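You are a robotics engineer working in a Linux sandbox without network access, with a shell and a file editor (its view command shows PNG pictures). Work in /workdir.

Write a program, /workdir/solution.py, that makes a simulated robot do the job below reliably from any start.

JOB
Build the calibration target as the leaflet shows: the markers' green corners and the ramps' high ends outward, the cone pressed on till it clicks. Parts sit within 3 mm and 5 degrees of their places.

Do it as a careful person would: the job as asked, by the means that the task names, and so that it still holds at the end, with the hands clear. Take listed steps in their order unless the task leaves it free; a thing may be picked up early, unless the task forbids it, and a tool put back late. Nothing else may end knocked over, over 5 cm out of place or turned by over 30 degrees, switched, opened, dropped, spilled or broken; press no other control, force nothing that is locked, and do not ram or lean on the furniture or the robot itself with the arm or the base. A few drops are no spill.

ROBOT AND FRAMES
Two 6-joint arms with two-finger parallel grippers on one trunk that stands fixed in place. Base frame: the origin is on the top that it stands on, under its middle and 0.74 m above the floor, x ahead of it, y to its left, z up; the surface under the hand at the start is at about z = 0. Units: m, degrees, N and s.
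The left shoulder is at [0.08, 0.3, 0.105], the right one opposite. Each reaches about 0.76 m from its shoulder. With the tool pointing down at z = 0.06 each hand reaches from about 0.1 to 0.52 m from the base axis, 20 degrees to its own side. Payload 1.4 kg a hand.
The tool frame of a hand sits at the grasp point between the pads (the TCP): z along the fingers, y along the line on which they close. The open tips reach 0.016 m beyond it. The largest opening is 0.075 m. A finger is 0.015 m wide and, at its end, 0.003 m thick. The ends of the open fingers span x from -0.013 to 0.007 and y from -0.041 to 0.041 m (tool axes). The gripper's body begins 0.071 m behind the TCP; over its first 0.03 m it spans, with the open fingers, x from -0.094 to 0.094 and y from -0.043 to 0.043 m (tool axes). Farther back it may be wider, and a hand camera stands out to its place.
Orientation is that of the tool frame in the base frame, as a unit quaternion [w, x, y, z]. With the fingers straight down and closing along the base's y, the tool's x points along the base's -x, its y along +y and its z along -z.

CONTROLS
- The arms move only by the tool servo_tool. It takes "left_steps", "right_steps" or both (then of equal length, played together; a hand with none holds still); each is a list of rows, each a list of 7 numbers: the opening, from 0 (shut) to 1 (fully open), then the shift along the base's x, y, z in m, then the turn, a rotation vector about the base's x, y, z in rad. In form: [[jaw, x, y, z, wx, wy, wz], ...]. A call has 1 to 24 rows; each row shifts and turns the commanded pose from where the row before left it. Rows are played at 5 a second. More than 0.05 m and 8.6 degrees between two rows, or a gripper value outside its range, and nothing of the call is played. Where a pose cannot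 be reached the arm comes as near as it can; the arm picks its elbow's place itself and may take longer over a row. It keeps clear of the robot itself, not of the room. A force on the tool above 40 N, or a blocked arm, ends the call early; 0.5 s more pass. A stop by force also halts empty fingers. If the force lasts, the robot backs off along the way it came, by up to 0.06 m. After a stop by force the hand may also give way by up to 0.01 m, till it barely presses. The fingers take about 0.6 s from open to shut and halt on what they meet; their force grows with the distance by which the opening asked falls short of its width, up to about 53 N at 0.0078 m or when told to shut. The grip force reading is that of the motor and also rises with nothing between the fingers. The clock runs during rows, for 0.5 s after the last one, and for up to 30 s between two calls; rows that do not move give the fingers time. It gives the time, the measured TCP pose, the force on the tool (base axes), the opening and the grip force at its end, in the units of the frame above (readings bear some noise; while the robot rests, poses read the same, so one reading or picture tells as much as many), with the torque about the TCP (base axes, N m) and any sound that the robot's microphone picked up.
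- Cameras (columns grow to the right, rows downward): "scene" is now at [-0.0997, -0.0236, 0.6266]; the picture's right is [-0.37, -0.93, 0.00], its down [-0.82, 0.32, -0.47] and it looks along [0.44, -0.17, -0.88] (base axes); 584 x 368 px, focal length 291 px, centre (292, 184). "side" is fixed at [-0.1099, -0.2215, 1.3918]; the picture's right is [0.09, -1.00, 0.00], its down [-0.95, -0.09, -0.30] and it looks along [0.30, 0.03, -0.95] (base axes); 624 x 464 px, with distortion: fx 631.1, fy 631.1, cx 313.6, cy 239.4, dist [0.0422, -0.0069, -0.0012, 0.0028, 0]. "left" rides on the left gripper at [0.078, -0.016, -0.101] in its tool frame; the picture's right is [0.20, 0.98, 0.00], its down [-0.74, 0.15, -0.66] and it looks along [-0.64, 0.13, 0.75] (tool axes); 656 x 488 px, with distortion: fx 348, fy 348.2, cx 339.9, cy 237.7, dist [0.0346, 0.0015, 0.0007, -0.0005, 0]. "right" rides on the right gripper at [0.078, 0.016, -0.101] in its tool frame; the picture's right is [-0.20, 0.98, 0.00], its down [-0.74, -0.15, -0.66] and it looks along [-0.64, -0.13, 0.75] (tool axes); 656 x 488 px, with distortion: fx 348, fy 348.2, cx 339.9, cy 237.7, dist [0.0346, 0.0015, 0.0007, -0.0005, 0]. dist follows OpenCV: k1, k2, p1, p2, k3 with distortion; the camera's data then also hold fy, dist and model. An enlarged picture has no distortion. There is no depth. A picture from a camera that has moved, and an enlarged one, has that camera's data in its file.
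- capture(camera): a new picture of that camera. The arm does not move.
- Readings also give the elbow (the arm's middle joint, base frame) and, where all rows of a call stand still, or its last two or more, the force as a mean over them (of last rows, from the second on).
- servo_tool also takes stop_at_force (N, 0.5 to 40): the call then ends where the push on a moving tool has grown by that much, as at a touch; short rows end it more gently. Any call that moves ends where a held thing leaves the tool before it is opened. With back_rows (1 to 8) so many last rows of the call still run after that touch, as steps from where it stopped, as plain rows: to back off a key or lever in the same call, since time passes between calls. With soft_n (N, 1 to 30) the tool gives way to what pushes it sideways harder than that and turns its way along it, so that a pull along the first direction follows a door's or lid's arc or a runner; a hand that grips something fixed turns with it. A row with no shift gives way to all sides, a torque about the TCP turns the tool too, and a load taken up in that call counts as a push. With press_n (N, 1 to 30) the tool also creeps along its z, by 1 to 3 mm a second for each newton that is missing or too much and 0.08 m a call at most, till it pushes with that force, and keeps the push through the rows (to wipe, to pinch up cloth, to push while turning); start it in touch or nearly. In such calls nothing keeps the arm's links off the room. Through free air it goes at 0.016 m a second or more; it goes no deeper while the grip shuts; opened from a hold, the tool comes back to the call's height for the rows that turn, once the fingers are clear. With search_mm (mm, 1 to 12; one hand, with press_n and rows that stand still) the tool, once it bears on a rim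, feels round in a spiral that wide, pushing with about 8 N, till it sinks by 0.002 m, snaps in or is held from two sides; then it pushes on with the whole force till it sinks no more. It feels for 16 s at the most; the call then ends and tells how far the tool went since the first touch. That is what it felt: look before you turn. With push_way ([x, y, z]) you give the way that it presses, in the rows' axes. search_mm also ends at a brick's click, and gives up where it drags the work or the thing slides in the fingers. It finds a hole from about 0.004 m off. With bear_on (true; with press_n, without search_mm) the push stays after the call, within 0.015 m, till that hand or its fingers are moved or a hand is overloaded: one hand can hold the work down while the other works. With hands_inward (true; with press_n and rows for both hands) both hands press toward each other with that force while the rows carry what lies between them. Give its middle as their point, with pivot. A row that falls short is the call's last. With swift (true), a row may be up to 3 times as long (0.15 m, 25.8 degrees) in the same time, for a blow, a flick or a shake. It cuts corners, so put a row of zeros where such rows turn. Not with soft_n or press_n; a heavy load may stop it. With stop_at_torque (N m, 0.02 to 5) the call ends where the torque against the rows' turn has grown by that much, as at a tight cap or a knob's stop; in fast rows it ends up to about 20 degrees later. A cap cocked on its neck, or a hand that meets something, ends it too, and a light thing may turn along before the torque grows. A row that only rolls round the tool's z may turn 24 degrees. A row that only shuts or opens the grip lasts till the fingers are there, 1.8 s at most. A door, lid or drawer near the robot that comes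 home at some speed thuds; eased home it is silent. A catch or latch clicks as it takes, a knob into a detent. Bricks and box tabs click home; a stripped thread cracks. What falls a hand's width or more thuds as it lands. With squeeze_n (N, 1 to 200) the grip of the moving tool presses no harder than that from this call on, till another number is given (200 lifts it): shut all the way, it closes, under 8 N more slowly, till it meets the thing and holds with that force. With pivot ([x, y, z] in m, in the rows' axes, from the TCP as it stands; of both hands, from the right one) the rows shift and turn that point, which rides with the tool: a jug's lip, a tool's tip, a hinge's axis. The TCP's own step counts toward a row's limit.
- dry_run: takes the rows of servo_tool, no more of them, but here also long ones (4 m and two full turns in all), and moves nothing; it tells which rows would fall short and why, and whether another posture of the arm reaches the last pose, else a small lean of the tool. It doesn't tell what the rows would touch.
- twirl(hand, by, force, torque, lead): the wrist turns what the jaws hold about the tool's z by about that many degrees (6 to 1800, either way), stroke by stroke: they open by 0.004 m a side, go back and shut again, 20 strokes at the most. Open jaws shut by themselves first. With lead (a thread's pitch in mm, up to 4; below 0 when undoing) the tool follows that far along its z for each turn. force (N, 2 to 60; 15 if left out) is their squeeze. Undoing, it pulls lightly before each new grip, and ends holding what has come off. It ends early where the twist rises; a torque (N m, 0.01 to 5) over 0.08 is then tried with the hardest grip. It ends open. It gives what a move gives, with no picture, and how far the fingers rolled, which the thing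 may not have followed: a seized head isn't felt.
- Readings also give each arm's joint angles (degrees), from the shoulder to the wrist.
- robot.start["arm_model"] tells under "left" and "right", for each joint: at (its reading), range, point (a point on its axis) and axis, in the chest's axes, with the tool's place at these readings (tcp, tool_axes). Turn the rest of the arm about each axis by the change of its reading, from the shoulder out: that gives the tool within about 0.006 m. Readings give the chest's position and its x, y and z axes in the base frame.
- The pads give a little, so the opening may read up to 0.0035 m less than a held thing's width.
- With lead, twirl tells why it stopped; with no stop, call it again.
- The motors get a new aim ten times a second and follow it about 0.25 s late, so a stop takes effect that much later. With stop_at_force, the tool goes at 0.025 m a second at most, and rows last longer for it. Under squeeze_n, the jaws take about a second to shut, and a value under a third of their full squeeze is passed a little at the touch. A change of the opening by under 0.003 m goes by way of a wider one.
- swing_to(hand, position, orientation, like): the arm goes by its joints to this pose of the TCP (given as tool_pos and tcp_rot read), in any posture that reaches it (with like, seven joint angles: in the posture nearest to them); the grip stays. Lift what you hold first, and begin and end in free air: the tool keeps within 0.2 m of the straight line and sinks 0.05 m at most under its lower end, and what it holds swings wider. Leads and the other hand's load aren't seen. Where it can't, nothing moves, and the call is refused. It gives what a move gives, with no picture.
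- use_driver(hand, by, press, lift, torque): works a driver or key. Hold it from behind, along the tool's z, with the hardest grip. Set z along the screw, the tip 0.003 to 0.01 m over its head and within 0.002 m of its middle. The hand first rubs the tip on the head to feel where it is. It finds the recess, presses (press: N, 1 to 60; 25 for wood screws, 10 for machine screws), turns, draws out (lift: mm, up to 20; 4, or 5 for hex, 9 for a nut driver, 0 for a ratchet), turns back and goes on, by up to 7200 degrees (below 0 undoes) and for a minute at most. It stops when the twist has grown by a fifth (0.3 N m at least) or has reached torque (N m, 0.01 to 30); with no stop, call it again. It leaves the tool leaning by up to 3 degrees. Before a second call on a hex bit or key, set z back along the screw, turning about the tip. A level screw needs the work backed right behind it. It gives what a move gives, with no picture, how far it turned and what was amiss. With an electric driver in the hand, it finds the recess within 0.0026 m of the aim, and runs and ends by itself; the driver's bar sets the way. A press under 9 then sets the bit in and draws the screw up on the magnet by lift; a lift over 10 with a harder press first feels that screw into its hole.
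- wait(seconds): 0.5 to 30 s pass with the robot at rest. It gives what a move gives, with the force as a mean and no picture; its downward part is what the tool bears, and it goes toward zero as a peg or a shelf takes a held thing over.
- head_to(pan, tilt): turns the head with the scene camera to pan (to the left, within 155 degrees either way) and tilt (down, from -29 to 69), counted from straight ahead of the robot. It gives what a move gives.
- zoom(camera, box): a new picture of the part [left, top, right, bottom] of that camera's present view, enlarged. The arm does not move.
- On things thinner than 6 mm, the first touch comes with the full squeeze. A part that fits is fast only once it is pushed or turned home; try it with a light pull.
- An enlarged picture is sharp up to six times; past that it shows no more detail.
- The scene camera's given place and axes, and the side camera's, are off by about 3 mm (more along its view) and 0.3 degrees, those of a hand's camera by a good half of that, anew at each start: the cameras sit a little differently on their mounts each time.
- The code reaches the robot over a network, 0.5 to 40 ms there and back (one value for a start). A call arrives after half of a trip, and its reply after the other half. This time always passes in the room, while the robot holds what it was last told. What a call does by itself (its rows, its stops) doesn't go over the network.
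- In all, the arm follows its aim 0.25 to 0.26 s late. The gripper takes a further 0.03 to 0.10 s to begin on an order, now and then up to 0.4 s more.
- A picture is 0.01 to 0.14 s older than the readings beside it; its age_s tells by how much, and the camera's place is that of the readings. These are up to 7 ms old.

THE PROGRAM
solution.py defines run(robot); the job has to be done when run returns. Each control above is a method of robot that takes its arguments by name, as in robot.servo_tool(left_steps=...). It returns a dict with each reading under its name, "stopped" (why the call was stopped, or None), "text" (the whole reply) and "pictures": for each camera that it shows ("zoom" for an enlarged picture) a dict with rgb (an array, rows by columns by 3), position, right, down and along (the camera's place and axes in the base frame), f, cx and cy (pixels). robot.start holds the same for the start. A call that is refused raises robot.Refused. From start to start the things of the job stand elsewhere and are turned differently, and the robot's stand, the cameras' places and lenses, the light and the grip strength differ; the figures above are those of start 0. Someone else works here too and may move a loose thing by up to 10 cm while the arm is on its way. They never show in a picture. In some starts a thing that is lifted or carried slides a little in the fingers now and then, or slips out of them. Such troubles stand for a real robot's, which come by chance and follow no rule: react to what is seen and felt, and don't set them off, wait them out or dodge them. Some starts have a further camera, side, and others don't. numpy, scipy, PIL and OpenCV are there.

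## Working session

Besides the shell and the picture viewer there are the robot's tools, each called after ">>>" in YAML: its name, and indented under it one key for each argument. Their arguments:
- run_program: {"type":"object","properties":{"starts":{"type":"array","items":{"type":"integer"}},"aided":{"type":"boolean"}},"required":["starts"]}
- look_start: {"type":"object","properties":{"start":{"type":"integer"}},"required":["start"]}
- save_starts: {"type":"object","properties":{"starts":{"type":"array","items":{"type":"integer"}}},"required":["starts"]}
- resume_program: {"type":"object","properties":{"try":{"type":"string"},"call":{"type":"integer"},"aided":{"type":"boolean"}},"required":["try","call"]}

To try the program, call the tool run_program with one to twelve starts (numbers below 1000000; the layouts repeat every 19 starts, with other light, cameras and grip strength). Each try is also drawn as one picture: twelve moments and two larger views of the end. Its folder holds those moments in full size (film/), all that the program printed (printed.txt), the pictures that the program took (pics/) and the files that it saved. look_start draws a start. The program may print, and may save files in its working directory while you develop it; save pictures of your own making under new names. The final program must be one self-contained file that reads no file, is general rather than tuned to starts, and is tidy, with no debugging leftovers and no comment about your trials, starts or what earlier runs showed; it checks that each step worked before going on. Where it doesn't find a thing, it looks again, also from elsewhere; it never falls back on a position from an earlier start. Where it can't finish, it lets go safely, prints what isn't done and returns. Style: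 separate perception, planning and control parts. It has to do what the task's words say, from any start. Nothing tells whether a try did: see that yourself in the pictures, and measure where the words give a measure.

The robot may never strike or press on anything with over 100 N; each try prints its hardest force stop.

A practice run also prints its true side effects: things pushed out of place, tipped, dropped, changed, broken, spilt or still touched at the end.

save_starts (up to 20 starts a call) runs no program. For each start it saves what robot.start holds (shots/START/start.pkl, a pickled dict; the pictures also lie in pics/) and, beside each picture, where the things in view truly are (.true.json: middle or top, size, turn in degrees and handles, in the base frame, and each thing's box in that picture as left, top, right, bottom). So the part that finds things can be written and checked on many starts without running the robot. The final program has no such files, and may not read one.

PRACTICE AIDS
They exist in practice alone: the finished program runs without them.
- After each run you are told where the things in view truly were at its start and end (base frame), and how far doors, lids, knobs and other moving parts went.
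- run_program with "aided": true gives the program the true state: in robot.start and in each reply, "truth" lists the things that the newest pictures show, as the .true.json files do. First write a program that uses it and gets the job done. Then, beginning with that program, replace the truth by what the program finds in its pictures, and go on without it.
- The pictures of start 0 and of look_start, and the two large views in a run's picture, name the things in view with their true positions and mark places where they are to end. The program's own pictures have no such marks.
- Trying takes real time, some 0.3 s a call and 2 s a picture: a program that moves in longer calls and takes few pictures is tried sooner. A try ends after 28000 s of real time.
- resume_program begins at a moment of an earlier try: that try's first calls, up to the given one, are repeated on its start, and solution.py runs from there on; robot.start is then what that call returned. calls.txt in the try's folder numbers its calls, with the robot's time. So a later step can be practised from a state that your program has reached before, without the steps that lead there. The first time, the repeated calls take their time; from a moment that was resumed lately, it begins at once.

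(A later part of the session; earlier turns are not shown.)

View /workdir/view/ends.png

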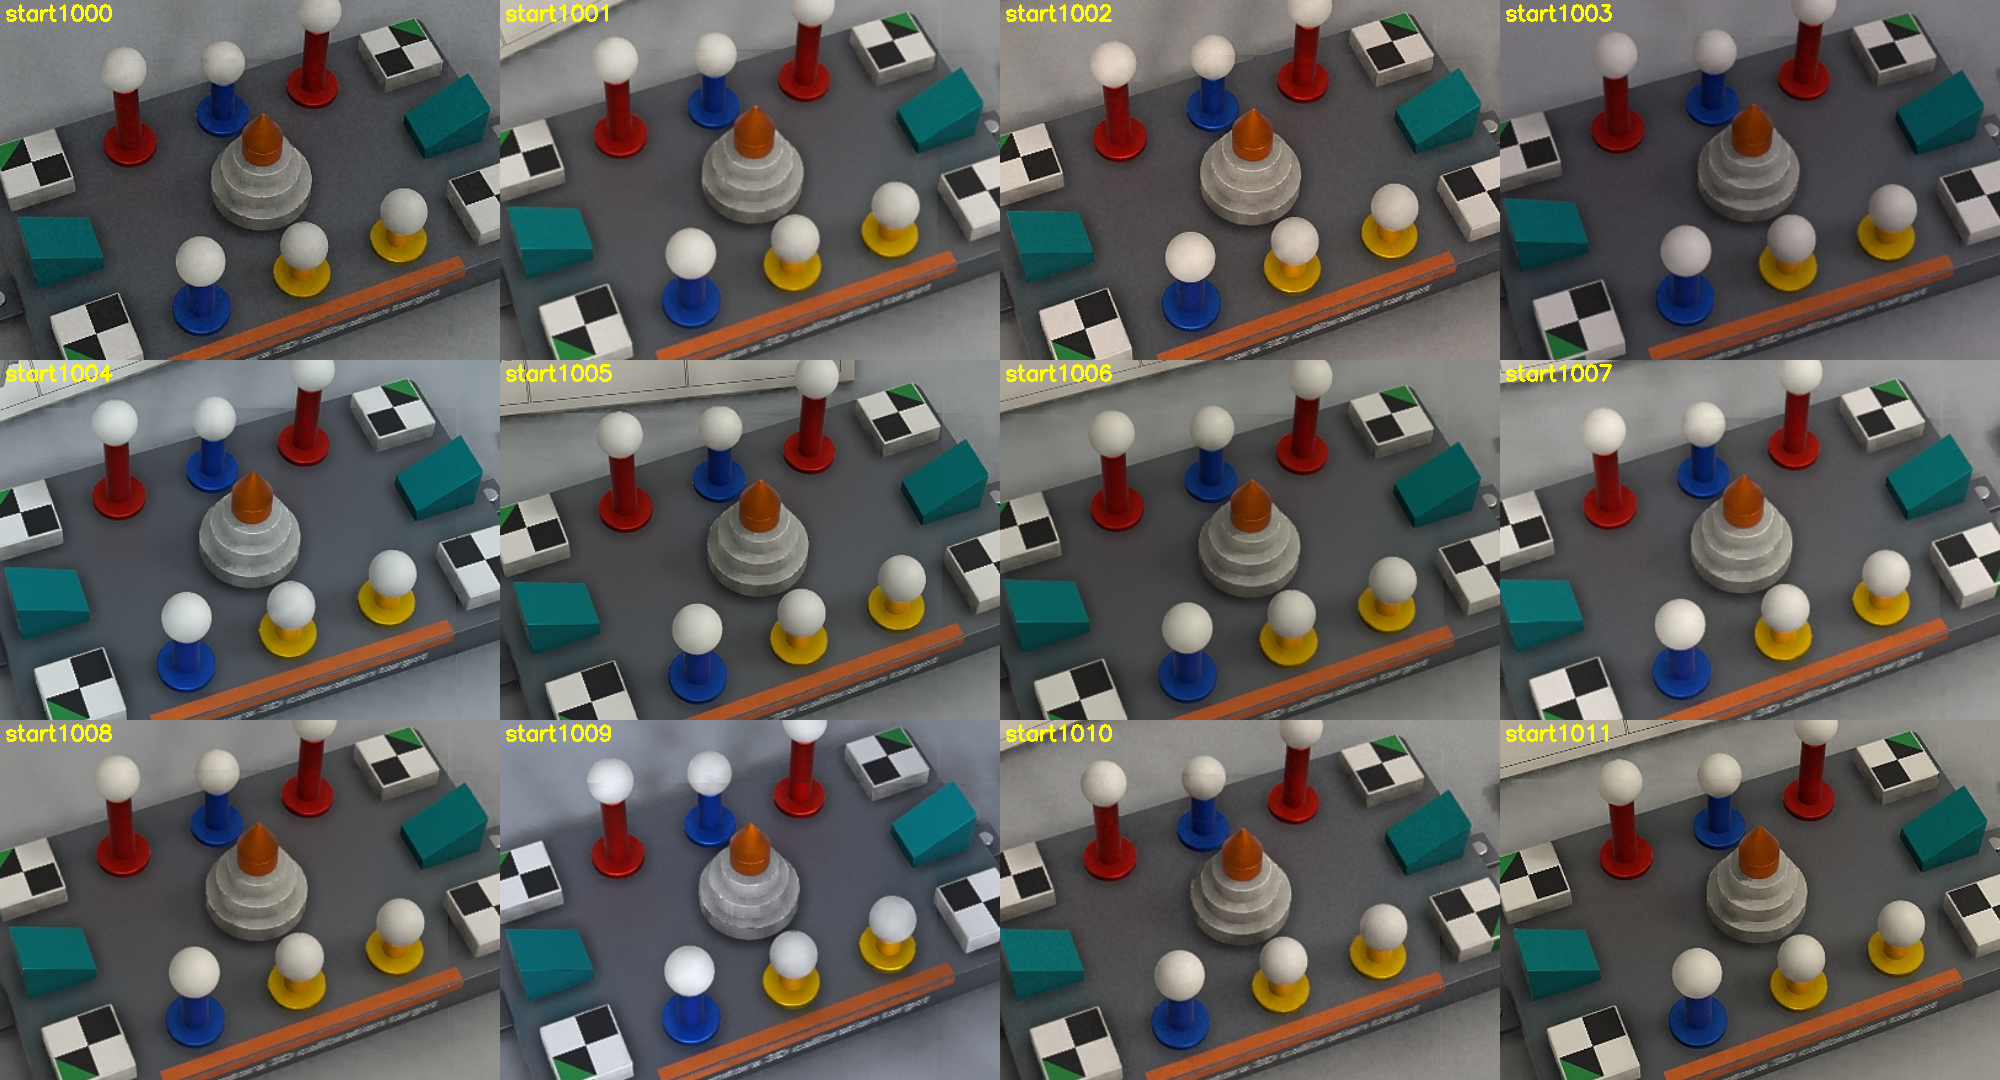

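View /workdir/view/set.png

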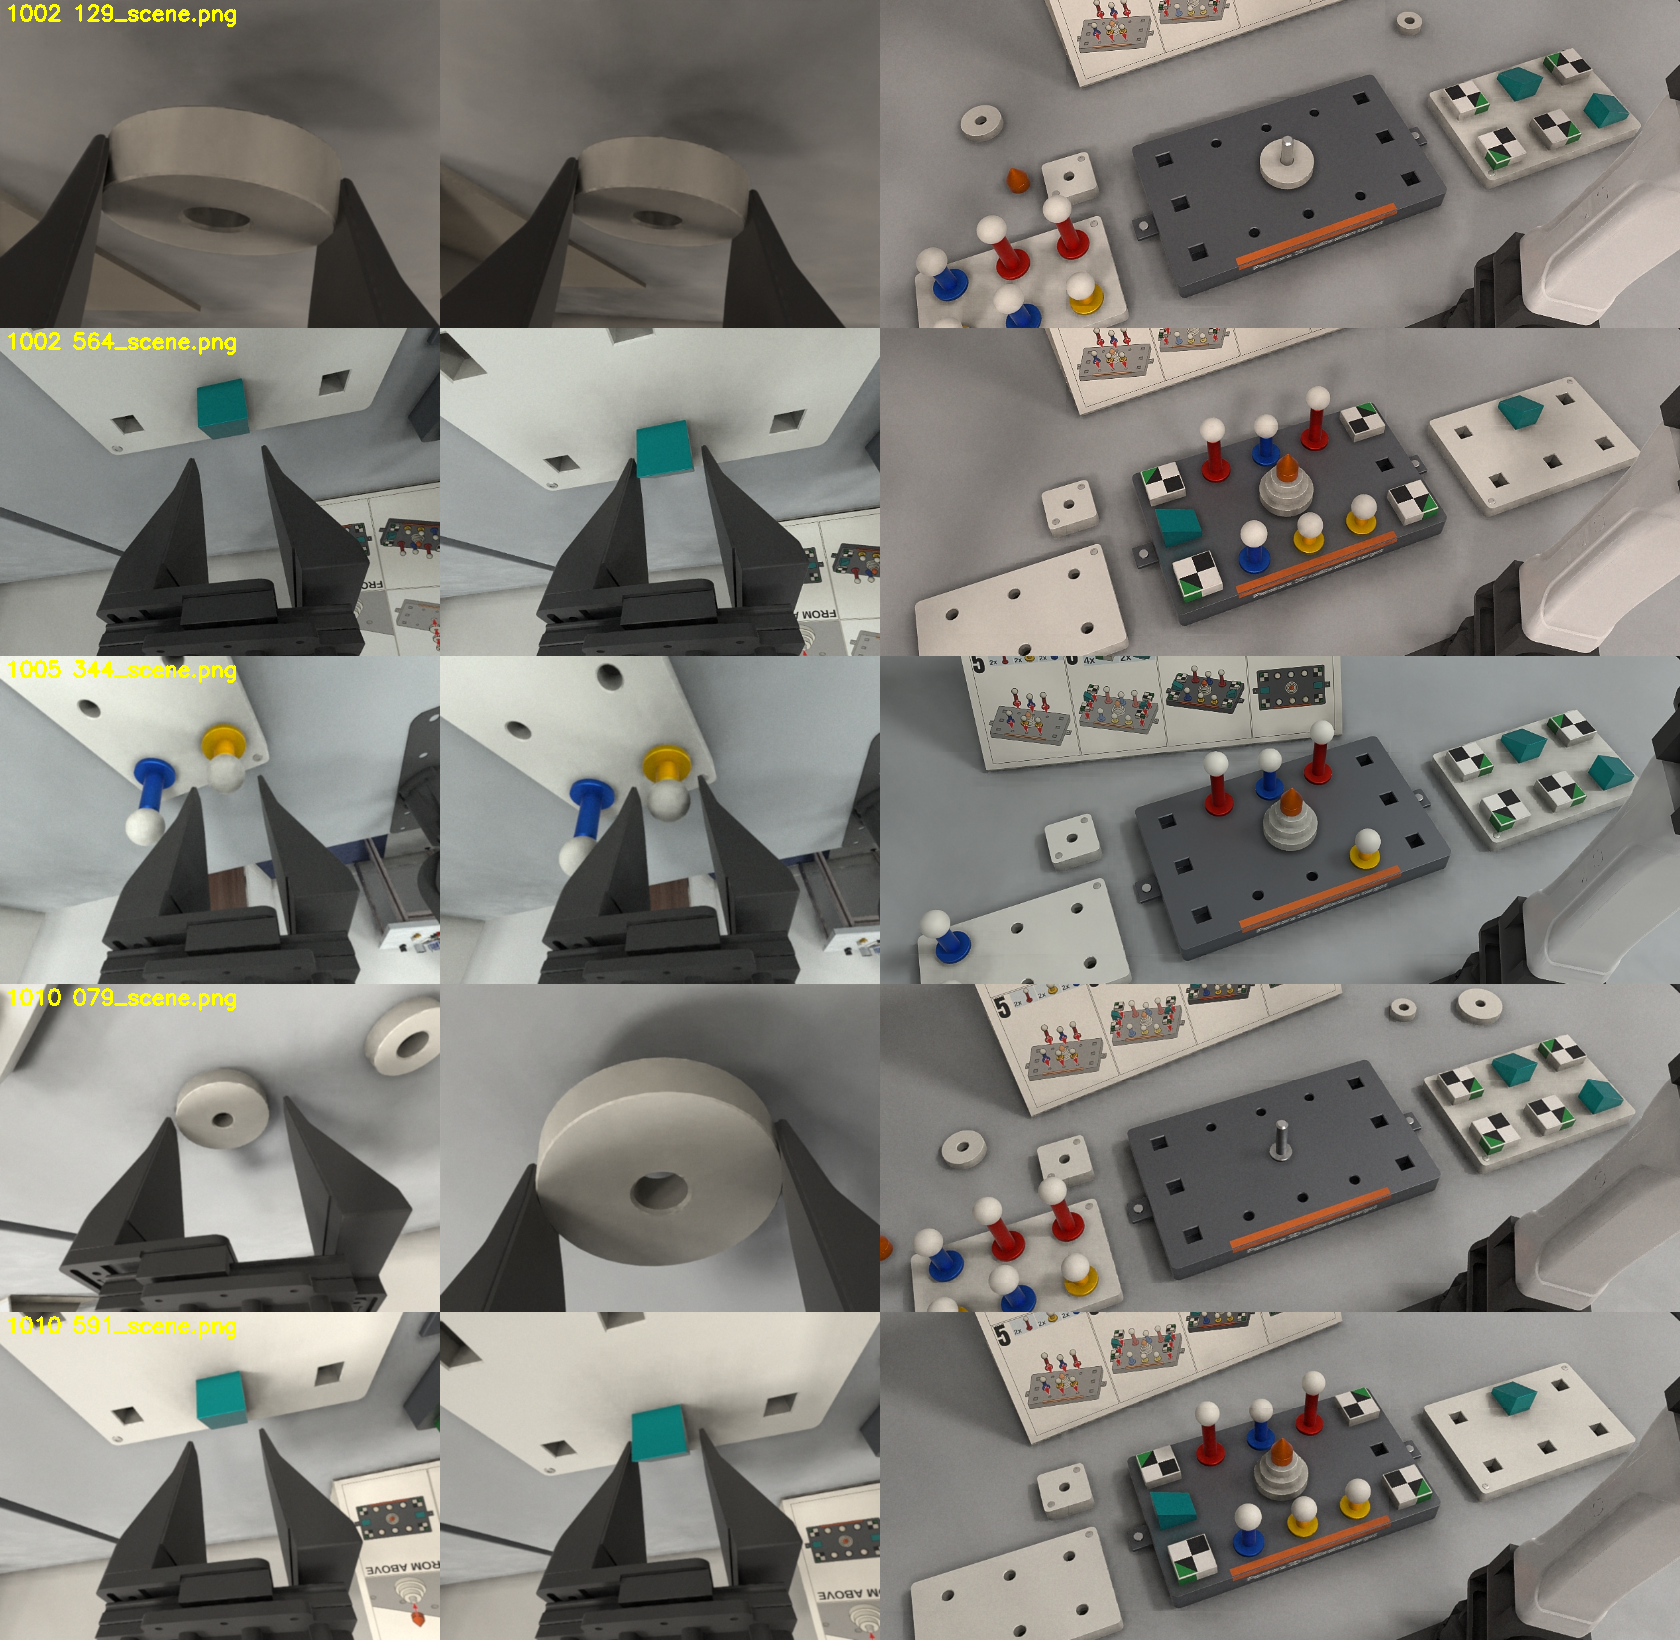

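```bash
cd /workdir && md5sum solution.py dev/final_020.py && python3 -m py_compile solution.py && echo compiles && wc -l solution.py && grep -nE "open\(|pickle|imwrite|\.save\(|truth" solution.py | head
```

```text
b14d7c125f16a7423890a879dc27c4d8  solution.py
b14d7c125f16a7423890a879dc27c4d8  dev/final_020.py
compiles
2152 solution.py
1198:    def reopen(self, seat, pose):
1213:            self.reopen(seat, self.pose_in(seat))
1238:                self.reopen(seat, found.pose)
```

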